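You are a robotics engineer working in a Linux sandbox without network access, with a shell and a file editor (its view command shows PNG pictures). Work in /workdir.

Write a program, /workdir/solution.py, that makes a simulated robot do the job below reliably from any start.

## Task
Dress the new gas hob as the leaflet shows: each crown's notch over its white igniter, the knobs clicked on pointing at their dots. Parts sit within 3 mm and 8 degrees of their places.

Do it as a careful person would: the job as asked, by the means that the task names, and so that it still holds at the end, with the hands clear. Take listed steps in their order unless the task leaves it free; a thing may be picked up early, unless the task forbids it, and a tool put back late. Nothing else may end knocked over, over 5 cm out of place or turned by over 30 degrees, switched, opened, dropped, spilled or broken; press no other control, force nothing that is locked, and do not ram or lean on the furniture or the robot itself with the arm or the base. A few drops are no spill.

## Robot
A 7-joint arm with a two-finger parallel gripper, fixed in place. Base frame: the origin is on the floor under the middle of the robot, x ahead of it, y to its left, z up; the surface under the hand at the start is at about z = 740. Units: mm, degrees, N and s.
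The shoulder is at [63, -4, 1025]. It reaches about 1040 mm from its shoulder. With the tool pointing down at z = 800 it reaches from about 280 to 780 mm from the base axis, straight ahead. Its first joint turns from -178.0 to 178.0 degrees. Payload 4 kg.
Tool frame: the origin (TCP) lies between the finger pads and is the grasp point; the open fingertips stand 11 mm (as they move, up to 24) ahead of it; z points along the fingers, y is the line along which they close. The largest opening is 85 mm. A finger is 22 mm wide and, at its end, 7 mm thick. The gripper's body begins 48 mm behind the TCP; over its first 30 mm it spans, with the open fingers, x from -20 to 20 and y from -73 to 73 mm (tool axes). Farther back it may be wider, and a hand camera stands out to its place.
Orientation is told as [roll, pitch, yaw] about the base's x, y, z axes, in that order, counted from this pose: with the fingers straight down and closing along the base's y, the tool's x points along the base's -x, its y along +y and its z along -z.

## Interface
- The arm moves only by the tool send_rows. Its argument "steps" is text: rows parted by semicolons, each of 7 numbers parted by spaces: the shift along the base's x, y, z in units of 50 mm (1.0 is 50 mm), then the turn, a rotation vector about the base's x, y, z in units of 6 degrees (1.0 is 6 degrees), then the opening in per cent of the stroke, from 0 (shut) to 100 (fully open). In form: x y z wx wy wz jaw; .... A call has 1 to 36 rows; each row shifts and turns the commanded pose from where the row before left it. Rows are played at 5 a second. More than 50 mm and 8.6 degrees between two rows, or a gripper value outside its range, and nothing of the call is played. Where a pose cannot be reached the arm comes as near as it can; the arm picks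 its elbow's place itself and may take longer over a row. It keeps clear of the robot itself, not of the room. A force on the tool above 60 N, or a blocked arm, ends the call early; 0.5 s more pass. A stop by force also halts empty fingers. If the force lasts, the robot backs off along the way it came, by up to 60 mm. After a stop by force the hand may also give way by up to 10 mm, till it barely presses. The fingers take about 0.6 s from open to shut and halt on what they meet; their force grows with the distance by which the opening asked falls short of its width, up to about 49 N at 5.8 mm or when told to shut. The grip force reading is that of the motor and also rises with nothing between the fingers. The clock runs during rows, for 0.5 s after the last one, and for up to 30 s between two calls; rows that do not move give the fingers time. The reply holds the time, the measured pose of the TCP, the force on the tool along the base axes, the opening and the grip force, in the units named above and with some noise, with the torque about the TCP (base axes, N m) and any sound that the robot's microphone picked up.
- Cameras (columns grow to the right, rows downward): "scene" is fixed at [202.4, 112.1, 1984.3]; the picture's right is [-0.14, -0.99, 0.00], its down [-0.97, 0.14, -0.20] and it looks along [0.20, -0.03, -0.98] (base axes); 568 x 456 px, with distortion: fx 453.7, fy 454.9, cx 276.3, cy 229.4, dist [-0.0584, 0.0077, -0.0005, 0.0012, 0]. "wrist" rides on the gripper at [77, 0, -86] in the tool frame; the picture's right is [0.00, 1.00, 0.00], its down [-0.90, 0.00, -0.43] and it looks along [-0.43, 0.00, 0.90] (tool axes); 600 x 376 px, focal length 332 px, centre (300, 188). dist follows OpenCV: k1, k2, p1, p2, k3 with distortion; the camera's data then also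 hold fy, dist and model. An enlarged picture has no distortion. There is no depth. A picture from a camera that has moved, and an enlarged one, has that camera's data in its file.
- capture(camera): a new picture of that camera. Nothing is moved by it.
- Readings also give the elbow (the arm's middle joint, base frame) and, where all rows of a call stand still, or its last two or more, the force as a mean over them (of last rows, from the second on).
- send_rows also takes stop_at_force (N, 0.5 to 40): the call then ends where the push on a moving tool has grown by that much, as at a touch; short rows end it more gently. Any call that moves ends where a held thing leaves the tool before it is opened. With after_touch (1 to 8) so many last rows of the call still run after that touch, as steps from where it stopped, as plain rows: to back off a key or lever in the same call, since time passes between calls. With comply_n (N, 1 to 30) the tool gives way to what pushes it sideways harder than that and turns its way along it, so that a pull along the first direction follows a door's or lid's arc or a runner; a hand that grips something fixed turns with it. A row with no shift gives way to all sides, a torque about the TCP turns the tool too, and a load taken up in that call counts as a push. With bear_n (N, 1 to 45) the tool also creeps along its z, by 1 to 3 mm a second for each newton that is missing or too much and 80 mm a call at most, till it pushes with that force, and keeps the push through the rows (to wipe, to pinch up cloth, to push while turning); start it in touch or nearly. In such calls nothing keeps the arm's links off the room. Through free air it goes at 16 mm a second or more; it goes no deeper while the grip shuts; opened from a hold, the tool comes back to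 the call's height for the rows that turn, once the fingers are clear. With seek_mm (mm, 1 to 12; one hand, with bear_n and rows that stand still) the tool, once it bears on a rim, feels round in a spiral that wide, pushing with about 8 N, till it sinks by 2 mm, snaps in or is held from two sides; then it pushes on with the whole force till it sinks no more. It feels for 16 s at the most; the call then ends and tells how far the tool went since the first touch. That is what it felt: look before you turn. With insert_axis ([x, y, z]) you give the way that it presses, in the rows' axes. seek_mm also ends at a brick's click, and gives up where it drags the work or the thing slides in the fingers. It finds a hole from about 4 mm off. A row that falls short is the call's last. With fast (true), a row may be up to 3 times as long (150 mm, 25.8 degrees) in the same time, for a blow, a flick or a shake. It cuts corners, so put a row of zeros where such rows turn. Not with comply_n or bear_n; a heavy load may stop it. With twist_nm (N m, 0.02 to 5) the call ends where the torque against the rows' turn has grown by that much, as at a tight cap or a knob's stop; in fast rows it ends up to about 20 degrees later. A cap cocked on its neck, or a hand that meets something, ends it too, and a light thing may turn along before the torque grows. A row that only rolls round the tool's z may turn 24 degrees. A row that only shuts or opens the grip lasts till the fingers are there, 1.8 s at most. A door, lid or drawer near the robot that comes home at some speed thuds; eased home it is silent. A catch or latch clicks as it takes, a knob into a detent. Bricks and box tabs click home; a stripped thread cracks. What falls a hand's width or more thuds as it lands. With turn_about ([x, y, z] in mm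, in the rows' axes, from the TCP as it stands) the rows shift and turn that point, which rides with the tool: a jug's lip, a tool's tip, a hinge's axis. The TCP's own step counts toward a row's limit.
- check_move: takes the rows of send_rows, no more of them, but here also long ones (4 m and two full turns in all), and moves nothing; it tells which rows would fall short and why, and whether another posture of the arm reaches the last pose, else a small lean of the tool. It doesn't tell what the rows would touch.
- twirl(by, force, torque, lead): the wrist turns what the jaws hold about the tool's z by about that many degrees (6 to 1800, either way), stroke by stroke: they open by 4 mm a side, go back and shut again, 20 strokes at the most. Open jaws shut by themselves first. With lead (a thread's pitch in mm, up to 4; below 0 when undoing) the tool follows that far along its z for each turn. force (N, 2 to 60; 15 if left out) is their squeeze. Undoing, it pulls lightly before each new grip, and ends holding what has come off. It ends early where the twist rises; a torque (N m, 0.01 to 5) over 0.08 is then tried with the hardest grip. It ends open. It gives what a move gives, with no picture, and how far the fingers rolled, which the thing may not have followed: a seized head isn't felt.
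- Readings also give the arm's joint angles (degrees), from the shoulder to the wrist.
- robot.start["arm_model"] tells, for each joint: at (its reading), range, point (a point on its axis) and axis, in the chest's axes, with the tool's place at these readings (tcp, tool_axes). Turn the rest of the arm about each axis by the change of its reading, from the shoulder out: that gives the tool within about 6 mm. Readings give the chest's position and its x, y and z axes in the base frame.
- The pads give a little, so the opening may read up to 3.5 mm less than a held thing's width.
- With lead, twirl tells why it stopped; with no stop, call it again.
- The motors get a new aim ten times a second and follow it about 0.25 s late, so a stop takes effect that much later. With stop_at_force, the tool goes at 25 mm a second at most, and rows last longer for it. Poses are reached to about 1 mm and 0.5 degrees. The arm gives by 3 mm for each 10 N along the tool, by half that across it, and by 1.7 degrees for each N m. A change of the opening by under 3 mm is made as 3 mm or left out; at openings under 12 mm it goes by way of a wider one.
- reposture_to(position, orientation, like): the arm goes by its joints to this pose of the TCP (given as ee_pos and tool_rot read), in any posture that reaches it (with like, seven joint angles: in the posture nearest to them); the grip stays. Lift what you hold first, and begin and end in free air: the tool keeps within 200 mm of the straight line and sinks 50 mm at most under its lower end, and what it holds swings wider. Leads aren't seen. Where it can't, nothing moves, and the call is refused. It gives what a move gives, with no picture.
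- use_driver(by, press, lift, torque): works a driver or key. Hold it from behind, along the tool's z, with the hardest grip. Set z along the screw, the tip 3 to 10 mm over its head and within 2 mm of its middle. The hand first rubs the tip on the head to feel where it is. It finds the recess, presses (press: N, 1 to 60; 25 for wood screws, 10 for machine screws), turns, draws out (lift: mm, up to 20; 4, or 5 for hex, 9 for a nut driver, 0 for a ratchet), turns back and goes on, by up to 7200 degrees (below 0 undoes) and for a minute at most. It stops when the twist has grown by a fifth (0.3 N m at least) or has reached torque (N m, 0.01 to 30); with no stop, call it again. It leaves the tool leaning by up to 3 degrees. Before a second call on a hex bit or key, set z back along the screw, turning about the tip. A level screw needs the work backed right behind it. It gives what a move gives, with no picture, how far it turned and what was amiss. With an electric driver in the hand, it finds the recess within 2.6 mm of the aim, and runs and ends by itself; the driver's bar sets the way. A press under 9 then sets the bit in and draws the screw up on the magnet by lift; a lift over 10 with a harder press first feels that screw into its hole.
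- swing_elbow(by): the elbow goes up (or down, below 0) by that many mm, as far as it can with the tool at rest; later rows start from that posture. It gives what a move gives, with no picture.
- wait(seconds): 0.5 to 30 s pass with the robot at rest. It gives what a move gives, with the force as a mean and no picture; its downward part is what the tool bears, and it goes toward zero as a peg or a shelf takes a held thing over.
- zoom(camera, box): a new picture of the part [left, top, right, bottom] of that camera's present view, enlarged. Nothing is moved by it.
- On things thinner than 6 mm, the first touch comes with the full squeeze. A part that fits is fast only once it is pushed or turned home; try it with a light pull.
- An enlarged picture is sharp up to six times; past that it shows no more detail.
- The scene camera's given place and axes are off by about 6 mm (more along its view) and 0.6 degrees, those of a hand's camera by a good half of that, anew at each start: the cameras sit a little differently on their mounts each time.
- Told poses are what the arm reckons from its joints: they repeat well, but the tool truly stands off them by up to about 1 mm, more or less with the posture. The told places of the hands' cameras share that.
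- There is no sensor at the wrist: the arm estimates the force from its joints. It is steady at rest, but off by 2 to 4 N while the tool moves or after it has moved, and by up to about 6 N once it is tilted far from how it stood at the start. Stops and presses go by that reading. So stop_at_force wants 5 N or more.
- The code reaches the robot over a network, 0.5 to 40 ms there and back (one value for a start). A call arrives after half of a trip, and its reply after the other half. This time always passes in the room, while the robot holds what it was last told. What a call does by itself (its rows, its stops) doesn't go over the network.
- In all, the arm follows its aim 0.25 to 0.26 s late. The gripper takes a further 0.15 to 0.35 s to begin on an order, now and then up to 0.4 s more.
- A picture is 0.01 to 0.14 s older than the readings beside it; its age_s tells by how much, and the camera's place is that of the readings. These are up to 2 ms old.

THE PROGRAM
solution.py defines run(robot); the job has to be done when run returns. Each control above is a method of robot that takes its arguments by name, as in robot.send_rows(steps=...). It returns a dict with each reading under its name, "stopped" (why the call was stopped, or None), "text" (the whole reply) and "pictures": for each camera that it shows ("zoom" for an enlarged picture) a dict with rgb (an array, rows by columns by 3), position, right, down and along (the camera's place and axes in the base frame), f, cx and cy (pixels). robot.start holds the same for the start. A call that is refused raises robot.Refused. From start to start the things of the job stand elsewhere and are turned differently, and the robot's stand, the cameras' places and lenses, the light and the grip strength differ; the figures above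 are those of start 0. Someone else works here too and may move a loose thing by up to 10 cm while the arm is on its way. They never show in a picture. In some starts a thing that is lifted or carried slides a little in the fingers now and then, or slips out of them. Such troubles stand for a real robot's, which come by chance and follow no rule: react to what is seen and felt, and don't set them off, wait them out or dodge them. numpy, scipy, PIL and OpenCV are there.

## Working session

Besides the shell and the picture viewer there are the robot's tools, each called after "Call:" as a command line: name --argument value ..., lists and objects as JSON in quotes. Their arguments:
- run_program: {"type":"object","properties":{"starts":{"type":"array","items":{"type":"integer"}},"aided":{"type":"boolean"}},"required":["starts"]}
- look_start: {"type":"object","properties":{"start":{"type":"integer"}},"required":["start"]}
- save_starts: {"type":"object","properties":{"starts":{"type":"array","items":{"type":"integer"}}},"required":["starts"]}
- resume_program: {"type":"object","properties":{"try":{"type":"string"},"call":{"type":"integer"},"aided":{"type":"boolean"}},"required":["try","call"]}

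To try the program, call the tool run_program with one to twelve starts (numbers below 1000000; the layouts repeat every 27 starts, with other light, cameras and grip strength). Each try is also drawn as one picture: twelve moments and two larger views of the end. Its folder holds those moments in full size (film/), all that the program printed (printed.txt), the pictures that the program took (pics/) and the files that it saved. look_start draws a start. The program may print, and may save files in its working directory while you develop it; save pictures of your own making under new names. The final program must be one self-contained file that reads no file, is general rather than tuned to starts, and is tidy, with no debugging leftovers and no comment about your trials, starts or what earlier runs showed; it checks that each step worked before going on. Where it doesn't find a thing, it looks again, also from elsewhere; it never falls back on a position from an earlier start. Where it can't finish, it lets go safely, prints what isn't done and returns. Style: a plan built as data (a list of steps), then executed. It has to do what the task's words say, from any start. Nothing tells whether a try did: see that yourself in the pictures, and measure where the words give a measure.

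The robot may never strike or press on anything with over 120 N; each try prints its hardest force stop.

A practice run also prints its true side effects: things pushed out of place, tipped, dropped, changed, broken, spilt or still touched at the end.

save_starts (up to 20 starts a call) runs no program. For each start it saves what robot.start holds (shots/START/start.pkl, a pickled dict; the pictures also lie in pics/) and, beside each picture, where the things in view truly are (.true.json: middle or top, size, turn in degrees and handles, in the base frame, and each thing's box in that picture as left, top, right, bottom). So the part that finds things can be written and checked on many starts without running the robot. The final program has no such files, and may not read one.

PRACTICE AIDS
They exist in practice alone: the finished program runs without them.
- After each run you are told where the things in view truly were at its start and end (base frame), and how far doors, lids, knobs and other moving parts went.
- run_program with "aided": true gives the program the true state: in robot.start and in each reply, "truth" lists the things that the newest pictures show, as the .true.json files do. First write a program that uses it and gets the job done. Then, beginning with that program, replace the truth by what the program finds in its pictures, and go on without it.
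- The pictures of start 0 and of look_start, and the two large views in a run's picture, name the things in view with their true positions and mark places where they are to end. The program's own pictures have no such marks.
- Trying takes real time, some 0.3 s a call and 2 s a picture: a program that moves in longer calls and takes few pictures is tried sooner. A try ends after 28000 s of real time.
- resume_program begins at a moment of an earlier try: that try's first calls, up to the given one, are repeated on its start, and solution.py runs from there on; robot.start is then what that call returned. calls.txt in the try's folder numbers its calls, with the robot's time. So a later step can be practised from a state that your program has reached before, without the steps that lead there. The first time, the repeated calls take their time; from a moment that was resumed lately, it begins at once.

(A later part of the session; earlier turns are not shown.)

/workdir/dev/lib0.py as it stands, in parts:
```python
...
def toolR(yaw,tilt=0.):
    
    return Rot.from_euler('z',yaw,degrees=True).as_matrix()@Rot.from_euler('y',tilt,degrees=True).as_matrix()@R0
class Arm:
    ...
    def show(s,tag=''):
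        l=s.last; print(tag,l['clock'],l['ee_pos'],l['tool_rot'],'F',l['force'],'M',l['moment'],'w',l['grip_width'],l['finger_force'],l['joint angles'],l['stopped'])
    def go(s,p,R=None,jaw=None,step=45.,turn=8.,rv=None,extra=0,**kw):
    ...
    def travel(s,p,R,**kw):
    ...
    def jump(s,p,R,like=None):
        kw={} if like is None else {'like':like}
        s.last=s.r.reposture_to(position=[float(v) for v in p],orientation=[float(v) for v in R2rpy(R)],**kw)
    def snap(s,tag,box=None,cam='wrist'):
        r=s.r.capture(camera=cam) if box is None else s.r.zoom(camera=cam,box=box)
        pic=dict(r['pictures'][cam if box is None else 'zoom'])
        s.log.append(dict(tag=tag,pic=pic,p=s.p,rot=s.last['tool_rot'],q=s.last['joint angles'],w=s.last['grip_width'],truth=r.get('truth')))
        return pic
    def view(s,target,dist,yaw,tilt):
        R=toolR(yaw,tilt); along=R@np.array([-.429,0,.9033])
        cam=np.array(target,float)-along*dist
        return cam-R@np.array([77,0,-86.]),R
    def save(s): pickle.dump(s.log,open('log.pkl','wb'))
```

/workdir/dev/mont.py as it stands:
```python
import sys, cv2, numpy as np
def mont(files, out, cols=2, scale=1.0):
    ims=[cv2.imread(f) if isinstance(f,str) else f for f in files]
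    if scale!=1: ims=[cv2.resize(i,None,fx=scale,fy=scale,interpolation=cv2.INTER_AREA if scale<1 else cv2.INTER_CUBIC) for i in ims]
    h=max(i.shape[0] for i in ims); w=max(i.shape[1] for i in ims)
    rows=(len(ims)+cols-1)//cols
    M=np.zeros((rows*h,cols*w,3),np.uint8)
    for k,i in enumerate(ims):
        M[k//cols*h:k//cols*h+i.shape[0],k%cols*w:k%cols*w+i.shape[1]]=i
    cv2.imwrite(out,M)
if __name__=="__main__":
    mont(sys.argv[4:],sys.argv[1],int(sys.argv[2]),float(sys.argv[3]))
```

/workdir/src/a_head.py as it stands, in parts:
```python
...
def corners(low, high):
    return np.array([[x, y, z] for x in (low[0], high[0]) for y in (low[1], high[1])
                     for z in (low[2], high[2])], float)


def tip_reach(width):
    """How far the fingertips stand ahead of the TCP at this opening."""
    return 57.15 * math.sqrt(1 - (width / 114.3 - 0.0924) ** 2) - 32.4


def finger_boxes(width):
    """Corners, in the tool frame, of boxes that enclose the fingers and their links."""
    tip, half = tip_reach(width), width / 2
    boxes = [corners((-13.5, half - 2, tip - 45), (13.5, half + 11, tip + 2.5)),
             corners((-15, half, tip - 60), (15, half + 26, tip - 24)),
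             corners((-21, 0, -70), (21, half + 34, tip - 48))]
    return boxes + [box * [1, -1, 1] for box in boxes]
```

Call:
run_program --starts '[0]'

```text
start 0: the program ran to its end; ended at 77 s after 61 calls; force stops 0; side effects: none; picture: runs/006_start0/film.png
truly, at the start (base frame, mm): large burner crown middle [435.0, -342.0, 749.0], turned 12.0 degrees; small burner crown middle [453.0, -242.0, 749.0], turned 4.0 degrees; medium burner crown middle [306.0, -283.0, 749.0], turned 137.0 degrees; large burner cap middle [680.0, -299.0, 747.0], turned -166.0 degrees; small burner cap middle [349.0, -365.0, 747.0], turned 2.0 degrees; medium burner cap middle [464.0, -493.0, 747.0], turned 52.0 degrees; brass knob bezel middle [636.0, -57.0, 744.0], turned 65.0 degrees; brass knob bezel middle [683.0, 37.0, 744.0], turned 158.0 degrees; brass knob bezel middle [650.0, -202.0, 744.0], turned -13.0 degrees; pan support middle [402.0, 483.0, 763.0], turned 89.0 degrees; pan support middle [646.0, 522.0, 763.0], turned -19.0 degrees; pan support middle [716.0, 283.0, 763.0], turned 22.0 degrees; hob knob middle [706.0, -114.0, 752.0], turned 145.0 degrees; hob knob middle [559.0, -274.0, 752.0], turned -35.0 degrees; hob knob middle [631.0, -384.0, 752.0], turned 148.0 degrees; gas hob middle [441.0, 80.0, 772.0], turned -90.0 degrees
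truly, at the end (base frame, mm): large burner crown middle [435.0, -342.0, 749.0], turned 12.0 degrees; small burner crown middle [453.0, -242.0, 749.0], turned 4.0 degrees; medium burner crown middle [306.0, -283.0, 749.0], turned 137.0 degrees; large burner cap middle [680.0, -299.0, 747.0], turned -166.0 degrees; small burner cap middle [349.0, -365.0, 747.0], turned 2.0 degrees; medium burner cap middle [464.0, -493.0, 747.0], turned 52.0 degrees; brass knob bezel middle [636.0, -57.0, 744.0], turned 65.0 degrees; brass knob bezel middle [683.0, 37.0, 744.0], turned 158.0 degrees; brass knob bezel middle [650.0, -202.0, 744.0], turned -13.0 degrees; pan support middle [402.0, 483.0, 763.0], turned 89.0 degrees; pan support middle [646.0, 522.0, 763.0], turned -19.0 degrees; pan support middle [716.0, 283.0, 763.0], turned 22.0 degrees; hob knob middle [706.0, -114.0, 752.0], turned 145.0 degrees; hob knob middle [559.0, -274.0, 752.0], turned -35.0 degrees; hob knob middle [631.0, -384.0, 752.0], turned 148.0 degrees; gas hob middle [441.0, 80.0, 772.0], turned -90.0 degrees
.1 stopped in row 9: the force on the tool changed by as much as was asked; the commanded pose now lies on the row's line, as far along as the tool got
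wait 47.4 [380.3, 239.5, 801.8] [-0.2, 0.0, 179.8] F [-1.1, 1.8, -0.1] M [-0.23, -0.13, 0.11] w 64.4 0.0 [50.2, 34.0, 19.2, 114.9, -19.4, 34.1, -18.0] None
0 0 .2 0 0 0 0                           48.6 [380.0, 239.4, 812.2] [-0.2, 0.1, 179.8] [-0.9, 1.3, -2.2] 0.0 39.3 None
0 0 0 0 0 0 100                          49.9 [380.5, 239.6, 811.2] [-0.3, 0.1, 179.8] [-0.7, 0.6, -1.8] 84.7 0.1 None
0 0 -.04 0 0 0 100;0 0 -.04 0 0 0 100;0  52.5 [379.6, 239.7, 794.9] [-0.1, 0.1, 179.8] [0.1, 1.6, 0.0] 85.1 0.7 stopped in row 11: the force on the tool changed by as much as was asked; the commanded pose now lies on the row's line, as far along as the tool got
wait 54.0 [379.8, 239.7, 795.0] [-0.2, 0.1, 179.8] F [0.3, 1.6, -0.3] M [-0.29, 0.21, -0.09] w 85.1 0.1 [49.8, 34.7, 18.5, 115.3, -19.8, 32.7, -17.8] None
down 62.9 [368.0, 482.4, 796.4] [0.0, -0.1, 179.0] F [-0.4, 1.1, -0.3] M [-0.3, 0.11, 0.09] w 25.2 0.0 [67.5, 50.7, 19.2, 77.8, -18.3, 54.6, -45.1] None
0 0 0 0 0 0 0                            64.0 [368.0, 482.5, 796.3] [-0.1, -0.1, 179.1] [-0.1, 1.1, -0.7] 6.7 48.5 None
up 66.0 [367.1, 482.5, 835.9] [0.1, -0.3, 179.0] F [-0.8, 0.5, -8.2] M [-0.07, -0.02, -0.11] w 6.7 49.0 [67.7, 47.6, 19.8, 75.9, -17.1, 59.6, -46.1] None
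wait 71.5 [367.1, 482.4, 835.8] [0.1, -0.3, 179.0] F [-0.8, 0.5, -8.1] M [-0.07, -0.02, -0.11] w 6.7 49.0 [67.7, 47.6, 19.8, 75.9, -17.1, 59.6, -46.1] None
0 0 -.1 0 0 0 0;0 0 -.1 0 0 0 0;0 0 -.1  74.1 [367.1, 482.9, 796.2] [0.1, -0.1, 179.0] [-1.0, 1.8, -6.5] 6.7 48.9 stopped in row 10: the force on the tool changed by as much as was asked; the commanded pose now lies on the row's line, as far along as the tool got
clock: 74.1
ee_pos: [367.1, 482.9, 796.2]
tool_rot: [0.1, -0.1, 179.0]
force: [-1.0, 1.8, -6.5]
moment: [-0.45, -0.04, 0.05]
grip_width: 6.7
finger_force: 48.9
joint angles: [67.4, 50.7, 18.8, 77.7, -17.8, 54.6, -45.7]
elbow: [190.8, 299.9, 1290.0]
joints allow a turn about the tool's z of: [150.0, -270.0]
chest position: [0.0, 0.0, 1024.7]
chest axes: [[1.0, 0.0, -0.0001], [0.0, 1.0, -0.0001], [0.0001, 0.0001, 1.0]]
stopped in row 10: the force on the tool changed by as much as was asked; the commanded pose now lies on the row's line, as far along as the tool got
0 0 0 0 0 0 30                           75.2 [367.6, 482.7, 796.5] [0.1, -0.1, 179.0] [-0.5, 1.4, -2.8] 25.2 0.1 None
```

```bash
cd /workdir && head -48 runs/006_start0/printed.txt | cut -c1-200; F=($(ls runs/006_start0/pics/*wrist.png)); python3 dev/mont.py dev/a.png 3 1 ${F[@]:1:6}
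```

```text
t 4.9 [399.6, 251.0, 900.0] [0.2, -0.1, 179.9] F [-0.1, 1.0, -0.3] M [-0.25, 0.18, -0.02] w 85.1 0.1 [53.1, 25.9, 23.4, 104.3, -12.5, 52.6, -24.2] None
0 0 0 0 0 0 100                          5.6 [399.5, 251.3, 900.7] [0.1, 0.0, 180.0] [-0.3, 1.3, -0.8] 85.1 0.0 None
0 0 0 0 0 0 100                          6.3 [399.5, 251.3, 900.7] [0.1, 0.0, 180.0] [-0.3, 1.3, -0.8] 85.1 0.1 None
.01 0 0 0 0 0 100                        7.0 [400.4, 251.2, 900.7] [0.1, 0.0, 180.0] [-0.8, 1.9, -0.9] 85.1 0.1 None
.01 0 0 0 0 0 100                        7.7 [400.4, 251.2, 900.7] [0.1, 0.0, 180.0] [-0.8, 2.0, -0.9] 85.1 0.0 None
.01 0 0 0 0 0 100                        8.4 [401.4, 251.1, 900.7] [0.1, 0.0, 180.0] [-1.4, 1.5, -1.9] 85.1 0.1 None
.01 0 0 0 0 0 100                        9.2 [401.4, 251.1, 900.6] [0.1, 0.0, 180.0] [-1.5, 1.5, -1.9] 85.1 0.0 None
0 -.01 0 0 0 0 100                       9.8 [401.4, 251.1, 900.7] [0.1, 0.0, 180.0] [-1.5, 1.5, -1.9] 85.1 0.1 None
0 -.01 0 0 0 0 100                       10.6 [401.3, 250.0, 900.9] [0.1, 0.0, 180.0] [-1.5, 1.8, -1.7] 85.1 0.1 None
0 -.01 0 0 0 0 100                       11.3 [401.2, 250.0, 901.0] [0.1, 0.0, 180.0] [-1.5, 1.9, -1.7] 85.1 0.1 None
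0 -.01 0 0 0 0 100                       12.0 [401.3, 248.9, 900.8] [0.1, 0.0, 180.0] [-1.7, 2.0, -2.3] 85.1 0.1 None
0 0 0 .05 0 0 100                        12.7 [402.1, 249.0, 900.9] [-0.4, 0.1, 180.0] [-0.2, 1.3, -1.6] 85.1 0.0 None
0 0 0 .05 0 0 100                        13.4 [401.8, 249.2, 900.8] [-0.4, 0.1, 180.0] [-0.2, 1.3, -1.6] 85.1 0.1 None
0 0 0 .05 0 0 100                        14.1 [401.8, 248.9, 900.8] [-0.9, 0.1, 180.0] [0.0, 2.2, -1.0] 85.1 0.0 None
go 15.0 [379.8, 240.1, 870.5] [-0.1, 0.0, 179.9] F [0.3, 0.3, -0.7] M [-0.26, 0.14, 0.07] w 85.1 0.0 [54.4, 26.3, 24.3, 111.1, -14.9, 45.6, -22.0] None
go 15.9 [379.7, 240.1, 869.2] [-0.1, 0.0, 179.9] F [0.0, 0.8, -1.3] M [-0.34, 0.05, 0.06] w 85.1 0.0 [54.3, 26.4, 24.2, 111.1, -14.9, 45.4, -21.9] None
go 16.8 [380.7, 240.0, 870.6] [-0.1, 0.0, 179.9] F [0.1, 0.2, -1.9] M [-0.24, 0.08, -0.03] w 85.1 0.0 [54.2, 26.4, 24.2, 110.9, -14.9, 45.7, -21.9] None
go 17.7 [379.6, 240.4, 869.3] [0.4, -0.1, -179.6] F [-0.9, -1.4, -1.2] M [0.03, -0.15, 0.04] w 85.1 0.0 [54.6, 26.6, 24.3, 110.8, -14.4, 45.9, -22.1] None
go 18.6 [380.4, 239.7, 870.0] [-0.1, 0.0, 179.9] F [-0.5, 0.1, -1.9] M [-0.25, -0.12, -0.08] w 85.1 0.1 [54.2, 26.4, 24.2, 111.1, -14.9, 45.5, -21.9] None
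0 0 0 0 0 0 0                            20.3 [380.3, 239.7, 870.0] [-0.1, 0.0, 179.9] [-0.3, 0.1, -1.8] 0.0 39.3 None
0 0 -.1 0 0 0 0;0 0 -.1 0 0 0 0;0 0 -.1  23.8 [380.5, 239.5, 807.5] [-0.1, 0.0, 179.9] [-0.2, 0.7, -0.3] 0.0 39.9 stopped in row 15: the force on the tool changed by as much as was asked; the commande
clock: 23.8
ee_pos: [380.5, 239.5, 807.5]
tool_rot: [-0.1, 0.0, 179.9]
force: [-0.2, 0.7, -0.3]
moment: [-0.21, 0.15, 0.09]
grip_width: 0.0
finger_force: 39.9
joint angles: [50.8, 33.4, 20.0, 114.5, -19.2, 35.3, -18.2]
elbow: [212.0, 177.1, 1374.9]
joints allow a turn about the tool's z of: [200.0, -270.0]
chest position: [-0.1, -0.1, 1024.7]
chest axes: [[1.0, 0.0, 0.0], [0.0, 1.0, 0.0], [0.0, 0.0, 1.0]]
stopped in row 15: the force on the tool changed by as much as was asked; the commanded pose now lies on the row's line, as far along as the tool got
wait 25.3 [380.6, 239.7, 807.6] [-0.1, 0.0, 179.9] F [-0.3, 1.0, -1.1] M [-0.19, 0.13, 0.09] w 0.0 39.0 [50.8, 33.4, 20.0, 114.5, -19.2, 35.2, -18.1] None
0 0 -.02 0 0 0 0;0 0 0 0 0 0 0;0 0 0 0 0 26.4 [380.8, 239.7, 807.5] [-0.1, 0.0, 179.9] [-0.4, 0.6, 1.6] 0.0 39.3 None
0 0 -.02 0 0 0 0;0 0 0 0 0 0 0;0 0 0 0 0 27.5 [380.7, 239.7, 807.6] [-0.1, 0.0, 179.9] [0.5, -0.1, 3.7] 0.0 39.3 None
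0 0 -.02 0 0 0 0;0 0 0 0 0 0 0;0 0 0 0 0 28.6 [380.7, 239.7, 807.5] [-0.1, 0.0, 179.9] [0.2, -0.3, 5.8] 0.0 39.0 None
0 0 .02 0 0 0 0;0 0 0 0 0 0 0;0 0 0 0 0  29.7 [380.7, 239.7, 807.6] [-0.1, 0.0, 179.9] [0.6, 0.0, 3.7] 0.0 39.4 None
0 0 .02 0 0 0 0;0 0 0 0 0 0 0;0 0 0 0 0  30.8 [380.6, 239.8, 807.6] [-0.1, 0.1, 179.9] [1.0, 0.2, 1.5] 0.0 39.3 None
0 0 .02 0 0 0 0;0 0 0 0 0 0 0;0 0 0 0 0  31.9 [380.1, 239.6, 807.5] [-0.1, 0.0, 179.9] [-0.5, 1.0, -1.0] 0.0 39.2 None
0 0 .02 0 0 0 0;0 0 0 0 0 0 0;0 0 0 0 0  33.0 [380.1, 239.7, 808.5] [-0.1, 0.0, 179.9] [-0.7, 1.0, -1.8] 0.0 39.5 None
0 0 .02 0 0 0 0;0 0 0 0 0 0 0;0 0 0 0 0  34.1 [380.1, 239.8, 809.8] [-0.1, 0.0, 179.9] [-0.7, 0.8, -3.0] 0.0 39.4 None
0 0 .02 0 0 0 0;0 0 0 0 0 0 0;0 0 0 0 0  35.2 [380.1, 239.8, 810.9] [-0.1, 0.0, 179.9] [-0.9, 1.5, -3.3] 0.0 39.7 None
0 0 .2 0 0 0 0                           35.9 [380.1, 239.5, 820.5] [-0.2, 0.0, 179.9] [0.1, 0.4, -1.9] 0.0 39.7 None
0 0 0 0 0 0 50                           37.0 [380.3, 239.0, 820.6] [-0.1, 0.0, 179.9] [-0.1, 1.1, -2.2] 42.9 0.1 None
0 0 -.04 0 0 0 50;0 0 -.04 0 0 0 50;0 0  39.5 [380.1, 239.2, 806.0] [-0.1, 0.0, 179.9] [-0.8, 1.3, -0.4] 42.9 0.1 stopped in row 10: the force on the tool changed by as much as was asked; the commande
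wait 41.0 [380.2, 239.4, 806.0] [-0.1, 0.0, 179.9] F [-0.6, 1.6, -0.8] M [-0.2, -0.09, 0.17] w 42.9 0.1 [50.6, 33.5, 19.7, 114.7, -19.2, 34.8, -18.2] None
```

View /workdir/dev/a.png

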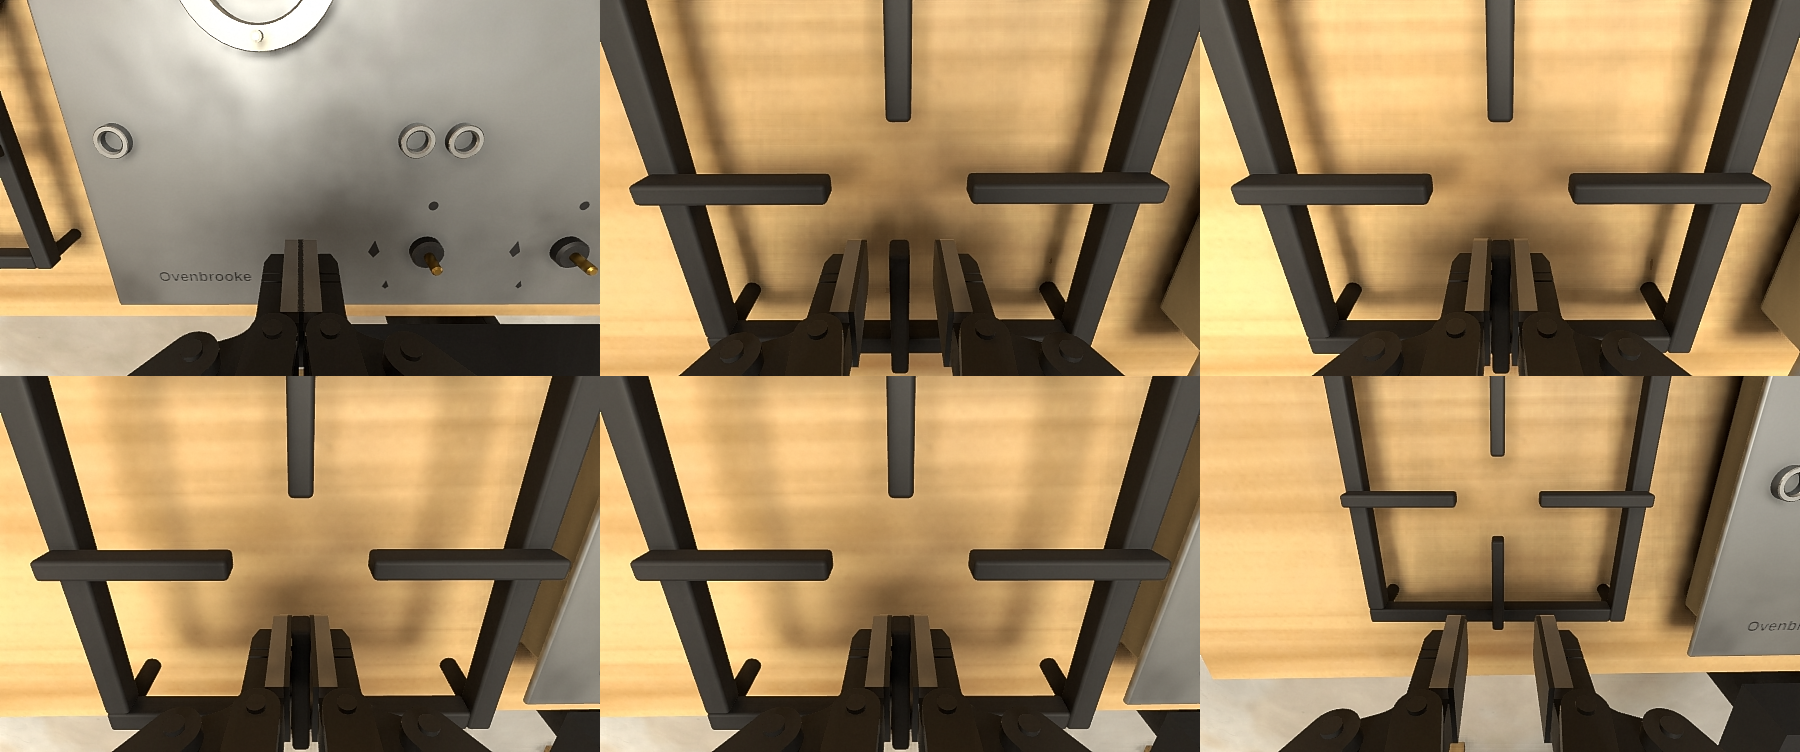

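```bash
cd /workdir && python3 - <<'EOF'
s=open('src/a_head.py').read()
s=s.replace("return 57.15 * math.sqrt(1 - (width / 114.3 - 0.0924) ** 2) - 32.4","return 23.6 + 0.078 * width - 0.00264 * width ** 2")
s=s.replace("""    boxes = [corners((-13.5, half - 2, tip - 45), (13.5, half + 11, tip + 2.5)),
             corners((-15, half, tip - 60), (15, half + 26, tip - 24)),
             corners((-21, 0, -70), (21, half + 34, tip - 48))]""","""    boxes = [corners((-12.5, half - 1.5, tip - 42), (12.5, half + 9, tip + 1.5)),
             corners((-9, half, tip - 42), (9, half + 17, tip - 4)),
             corners((-21, half - 2, tip - 75), (21, half + 34, tip - 42))]""")
open('src/a_head.py','w').write(s)
EOF
cat > dev/t1.py <<'EOF'
def run(robot):
    a=Arm(robot)
    def canon(p,R):
        W=np.array(p)-309.5*R[:,2]-[60,0,1025]; d=np.linalg.norm(W); q1=math.degrees(math.atan2(W[1],W[0]))
        q4=math.degrees(math.acos((d*d-420.8**2-314.4**2)/2/420.8/314.4))
        q2=90-math.degrees(math.asin(W[2]/d)+math.acos((d*d+420.8**2-314.4**2)/2/d/420.8))
        Rw=Rot.from_euler('ZY',[q1,q2+q4],degrees=True).as_matrix().T@R@np.diag([-1,-1,1.])
        e=Rot.from_matrix(Rw).as_euler('ZYZ',degrees=True)
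        return [q1,q2,0,q4,-e[0],e[1],-e[2]]
    a.go(a.p+[0,0,60])
    for az in (0,-45,-90,45,90):
        c=np.array([60+520*math.cos(math.radians(az)),520*math.sin(math.radians(az)),740])
        p,R=a.view(c,600,az+180,25); q=canon(p,R); a.jump(p,R,[float(v) for v in q])
        if az==45 and len(robot.start['truth'])<0: print(np.round(q,1)); a.show()
        a.snap('az%d'%az)
    T=[t for e in a.log for t in e['truth']]
    caps=sorted([t for t in T if 'cap' in t['name']],key=lambda t:np.hypot(*t['centre'][:2]))
    c=np.array(caps[0]['centre']); az=math.degrees(math.atan2(c[1],c[0]-60))
    if np.hypot(c[0]-60,c[1])<470 and abs(az)>45:
        p,R=a.view(c,220,az+180-60,-48); a.jump(p+[0,0,200],toolR(az+120)); a.travel(p+[0,0,60],R); a.go(p,R,extra=2); a.show('cap'); a.snap('cap',[230,144,370,232])
    a.save()
EOF
cat dev/lib0.py dev/t1.py > solution.py
```

```text
(no output)
```

Call:
run_program --starts '[0,1,4,7]' --aided true

```text
start 0: the program crashed; ended at 20 s after 10 calls; force stops 0; side effects: none; picture: runs/007_start0/film.png
truly, at the start (base frame, mm): large burner crown middle [435.0, -342.0, 749.0], turned 12.0 degrees; small burner crown middle [453.0, -242.0, 749.0], turned 4.0 degrees; medium burner crown middle [306.0, -283.0, 749.0], turned 137.0 degrees; large burner cap middle [680.0, -299.0, 747.0], turned -166.0 degrees; small burner cap middle [349.0, -365.0, 747.0], turned 2.0 degrees; medium burner cap middle [464.0, -493.0, 747.0], turned 52.0 degrees; brass knob bezel middle [636.0, -57.0, 744.0], turned 65.0 degrees; brass knob bezel middle [683.0, 37.0, 744.0], turned 158.0 degrees; brass knob bezel middle [650.0, -202.0, 744.0], turned -13.0 degrees; pan support middle [402.0, 483.0, 763.0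], turned 89.0 degrees; pan support middle [646.0, 522.0, 763.0], turned -19.0 degrees; pan support middle [716.0, 283.0, 763.0], turned 22.0 degrees; hob knob middle [706.0, -114.0, 752.0], turned 145.0 degrees; hob knob middle [559.0, -274.0, 752.0], turned -35.0 degrees; hob knob middle [631.0, -384.0, 752.0], turned 148.0 degrees; gas hob middle [441.0, 80.0, 772.0], turned -90.0 degrees
truly, at the end (base frame, mm): large burner crown middle [435.0, -342.0, 749.0], turned 12.0 degrees; small burner crown middle [453.0, -242.0, 749.0], turned 4.0 degrees; medium burner crown middle [306.0, -283.0, 749.0], turned 137.0 degrees; large burner cap middle [680.0, -299.0, 747.0], turned -166.0 degrees; small burner cap middle [349.0, -365.0, 747.0], turned 2.0 degrees; medium burner cap middle [464.0, -493.0, 747.0], turned 52.0 degrees; brass knob bezel middle [636.0, -57.0, 744.0], turned 65.0 degrees; brass knob bezel middle [683.0, 37.0, 744.0], turned 158.0 degrees; brass knob bezel middle [650.0, -202.0, 744.0], turned -13.0 degrees; pan support middle [402.0, 483.0, 763.0], turned 89.0 degrees; pan support middle [646.0, 522.0, 763.0], turned -19.0 degrees; pan support middle [716.0, 283.0, 763.0], turned 22.0 degrees; hob knob middle [706.0, -114.0, 752.0], turned 145.0 degrees; hob knob middle [559.0, -274.0, 752.0], turned -35.0 degrees; hob knob middle [631.0, -384.0, 752.0], turned 148.0 degrees
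Traceback (most recent call last):
  File "solution.py", line 78, in run
    p,R=a.view(c,600,az+180,25); q=canon(p,R); a.jump(p,R,[float(v) for v in q])
                                               ~~~~~~^^^^^^^^^^^^^^^^^^^^^^^^^^^
  File "solution.py", line 55, in jump
    s.last=s.r.reposture_to(position=[float(v) for v in p],orientation=[float(v) for v in R2rpy(R)],**kw)
           ~~~~~~~~~~~~~~~~^^^^^^^^^^^^^^^^^^^^^^^^^^^^^^^^^^^^^^^^^^^^^^^^^^^^^^^^^^^^^^^^^^^^^^^^^^^^^^
Refused: it found no way there; nothing moved

start 1: the program crashed; ended at 21 s after 10 calls; force stops 0; side effects: none; picture: runs/007_start1/film.png
truly, at the start (base frame, mm): large burner crown middle [568.0, 142.0, 749.0], turned 44.0 degrees; small burner crown middle [679.0, 142.0, 749.0], turned -57.0 degrees; medium burner crown middle [505.0, 67.0, 749.0], turned -55.0 degrees; large burner cap middle [628.0, -99.0, 747.0], turned -97.0 degrees; small burner cap middle [545.0, -5.0, 747.0], turned -102.0 degrees; medium burner cap middle [698.0, -31.0, 747.0], turned -48.0 degrees; brass knob bezel middle [486.0, 549.0, 744.0], turned -44.0 degrees; brass knob bezel middle [520.0, 439.0, 744.0], turned -48.0 degrees; brass knob bezel middle [584.0, 403.0, 744.0], turned -29.0 degrees; pan support middle [19.0, 667.0, 763.0], turned -47.0 degrees; pan support middle [156.0, 804.0, 763.0], turned -45.0 degrees; pan support middle [387.0, 728.0, 763.0], turned 91.0 degrees; hob knob middle [669.0, 323.0, 752.0], turned 153.0 degrees; hob knob middle [779.0, 247.0, 752.0], turned -89.0 degrees; hob knob middle [755.0, 173.0, 752.0], turned -144.0 degrees; gas hob middle [326.0, 368.0, 772.0], turned -45.0 degrees
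truly, at the end (base frame, mm): large burner crown middle [568.0, 142.0, 749.0], turned 44.0 degrees; small burner crown middle [679.0, 142.0, 749.0], turned -57.0 degrees; medium burner crown middle [505.0, 67.0, 749.0], turned -55.0 degrees; large burner cap middle [628.0, -99.0, 747.0], turned -97.0 degrees; small burner cap middle [545.0, -5.0, 747.0], turned -102.0 degrees; medium burner cap middle [698.0, -31.0, 747.0], turned -48.0 degrees; brass knob bezel middle [486.0, 549.0, 744.0], turned -44.0 degrees; brass knob bezel middle [520.0, 439.0, 744.0], turned -48.0 degrees; brass knob bezel middle [584.0, 403.0, 744.0], turned -29.0 degrees; pan support middle [19.0, 667.0, 763.0], turned -47.0 degrees; pan support middle [156.0, 804.0, 763.0], turned -45.0 degrees; pan support middle [387.0, 728.0, 763.0], turned 91.0 degrees; hob knob middle [669.0, 323.0, 752.0], turned 153.0 degrees; hob knob middle [779.0, 247.0, 752.0], turned -89.0 degrees; hob knob middle [755.0, 173.0, 752.0], turned -144.0 degrees
Traceback (most recent call last):
  File "solution.py", line 78, in run
    p,R=a.view(c,600,az+180,25); q=canon(p,R); a.jump(p,R,[float(v) for v in q])
                                               ~~~~~~^^^^^^^^^^^^^^^^^^^^^^^^^^^
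  File "solution.py", line 55, in jump
    s.last=s.r.reposture_to(position=[float(v) for v in p],orientation=[float(v) for v in R2rpy(R)],**kw)
           ~~~~~~~~~~~~~~~~^^^^^^^^^^^^^^^^^^^^^^^^^^^^^^^^^^^^^^^^^^^^^^^^^^^^^^^^^^^^^^^^^^^^^^^^^^^^^^
Refused: it found no way there; nothing moved

start 4: the program crashed; ended at 21 s after 10 calls; force stops 0; side effects: none; picture: runs/007_start4/film.png
truly, at the start (base frame, mm): large burner crown middle [117.0, -505.0, 749.0], turned 129.0 degrees; small burner crown middle [149.0, -596.0, 749.0], turned 95.0 degrees; medium burner crown middle [-4.0, -427.0, 749.0], turned 109.0 degrees; large burner cap middle [16.0, -542.0, 747.0], turned 139.0 degrees; small burner cap middle [-70.0, -494.0, 747.0], turned -15.0 degrees; medium burner cap middle [52.0, -674.0, 747.0], turned 47.0 degrees; brass knob bezel middle [493.0, -510.0, 744.0], turned -140.0 degrees; brass knob bezel middle [523.0, -411.0, 744.0], turned -34.0 degrees; brass knob bezel middle [427.0, -467.0, 744.0], turned -34.0 degrees; pan support middle [630.0, 104.0, 763.0], turned 36.0 degrees; pan support middle [865.0, -64.0, 763.0], turned -30.0 degrees; pan support middle [756.0, -368.0, 763.0], turned 151.0 degrees; hob knob middle [354.0, -570.0, 752.0], turned -174.0 degrees; hob knob middle [313.0, -623.0, 752.0], turned 66.0 degrees; hob knob middle [192.0, -692.0, 752.0], turned 34.0 degrees; gas hob middle [368.0, -255.0, 772.0], turned -135.0 degrees
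truly, at the end (base frame, mm): large burner crown middle [117.0, -505.0, 749.0], turned 129.0 degrees; small burner crown middle [149.0, -596.0, 749.0], turned 95.0 degrees; medium burner crown middle [-4.0, -427.0, 749.0], turned 109.0 degrees; large burner cap middle [16.0, -542.0, 747.0], turned 139.0 degrees; small burner cap middle [-70.0, -494.0, 747.0], turned -15.0 degrees; medium burner cap middle [52.0, -674.0, 747.0], turned 47.0 degrees; brass knob bezel middle [493.0, -510.0, 744.0], turned -140.0 degrees; brass knob bezel middle [523.0, -411.0, 744.0], turned -34.0 degrees; brass knob bezel middle [427.0, -467.0, 744.0], turned -34.0 degrees; pan support middle [630.0, 104.0, 763.0], turned 36.0 degrees; pan support middle [865.0, -64.0, 763.0], turned -30.0 degrees; pan support middle [756.0, -368.0, 763.0], turned 151.0 degrees; hob knob middle [354.0, -570.0, 752.0], turned -174.0 degrees; hob knob middle [313.0, -623.0, 752.0], turned 66.0 degrees; hob knob middle [192.0, -692.0, 752.0], turned 34.0 degrees
Traceback (most recent call last):
  File "solution.py", line 78, in run
    p,R=a.view(c,600,az+180,25); q=canon(p,R); a.jump(p,R,[float(v) for v in q])
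                                               ~~~~~~^^^^^^^^^^^^^^^^^^^^^^^^^^^
  File "solution.py", line 55, in jump
    s.last=s.r.reposture_to(position=[float(v) for v in p],orientation=[float(v) for v in R2rpy(R)],**kw)
           ~~~~~~~~~~~~~~~~^^^^^^^^^^^^^^^^^^^^^^^^^^^^^^^^^^^^^^^^^^^^^^^^^^^^^^^^^^^^^^^^^^^^^^^^^^^^^^
Refused: it found no way there; nothing moved

start 7: the program crashed; ended at 21 s after 10 calls; force stops 0; side effects: none; picture: runs/007_start7/film.png
truly, at the start (base frame, mm): large burner crown middle [532.0, -305.0, 749.0], turned -156.0 degrees; small burner crown middle [658.0, -293.0, 749.0], turned -102.0 degrees; medium burner crown middle [357.0, -401.0, 749.0], turned -155.0 degrees; large burner cap middle [455.0, -524.0, 747.0], turned -177.0 degrees; small burner cap middle [321.0, -304.0, 747.0], turned 79.0 degrees; medium burner cap middle [548.0, -454.0, 747.0], turned -175.0 degrees; brass knob bezel middle [722.0, 59.0, 744.0], turned 107.0 degrees; brass knob bezel middle [757.0, -21.0, 744.0], turned 44.0 degrees; brass knob bezel middle [707.0, -143.0, 744.0], turned -159.0 degrees; pan support middle [457.0, 557.0, 763.0], turned 86.0 degrees; pan support middle [763.0, 450.0, 763.0], turned -65.0 degrees; pan support middle [796.0, 234.0, 763.0], turned -93.0 degrees; hob knob middle [708.0, -215.0, 752.0], turned -91.0 degrees; hob knob middle [760.0, -396.0, 752.0], turned 93.0 degrees; hob knob middle [692.0, -389.0, 752.0], turned 129.0 degrees; gas hob middle [491.0, 30.0, 772.0], turned -90.0 degrees
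truly, at the end (base frame, mm): large burner crown middle [532.0, -305.0, 749.0], turned -156.0 degrees; small burner crown middle [658.0, -293.0, 749.0], turned -102.0 degrees; medium burner crown middle [357.0, -401.0, 749.0], turned -155.0 degrees; large burner cap middle [455.0, -524.0, 747.0], turned -177.0 degrees; small burner cap middle [321.0, -304.0, 747.0], turned 79.0 degrees; medium burner cap middle [548.0, -454.0, 747.0], turned -175.0 degrees; brass knob bezel middle [722.0, 59.0, 744.0], turned 107.0 degrees; brass knob bezel middle [757.0, -21.0, 744.0], turned 44.0 degrees; brass knob bezel middle [707.0, -143.0, 744.0], turned -159.0 degrees; pan support middle [457.0, 557.0, 763.0], turned 86.0 degrees; pan support middle [763.0, 450.0, 763.0], turned -65.0 degrees; pan support middle [796.0, 234.0, 763.0], turned -93.0 degrees; hob knob middle [708.0, -215.0, 752.0], turned -91.0 degrees; hob knob middle [760.0, -396.0, 752.0], turned 93.0 degrees; hob knob middle [692.0, -389.0, 752.0], turned 129.0 degrees
Traceback (most recent call last):
  File "solution.py", line 78, in run
    p,R=a.view(c,600,az+180,25); q=canon(p,R); a.jump(p,R,[float(v) for v in q])
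                                               ~~~~~~^^^^^^^^^^^^^^^^^^^^^^^^^^^
  File "solution.py", line 55, in jump
    s.last=s.r.reposture_to(position=[float(v) for v in p],orientation=[float(v) for v in R2rpy(R)],**kw)
           ~~~~~~~~~~~~~~~~^^^^^^^^^^^^^^^^^^^^^^^^^^^^^^^^^^^^^^^^^^^^^^^^^^^^^^^^^^^^^^^^^^^^^^^^^^^^^^
Refused: it found no way there; nothing moved
```

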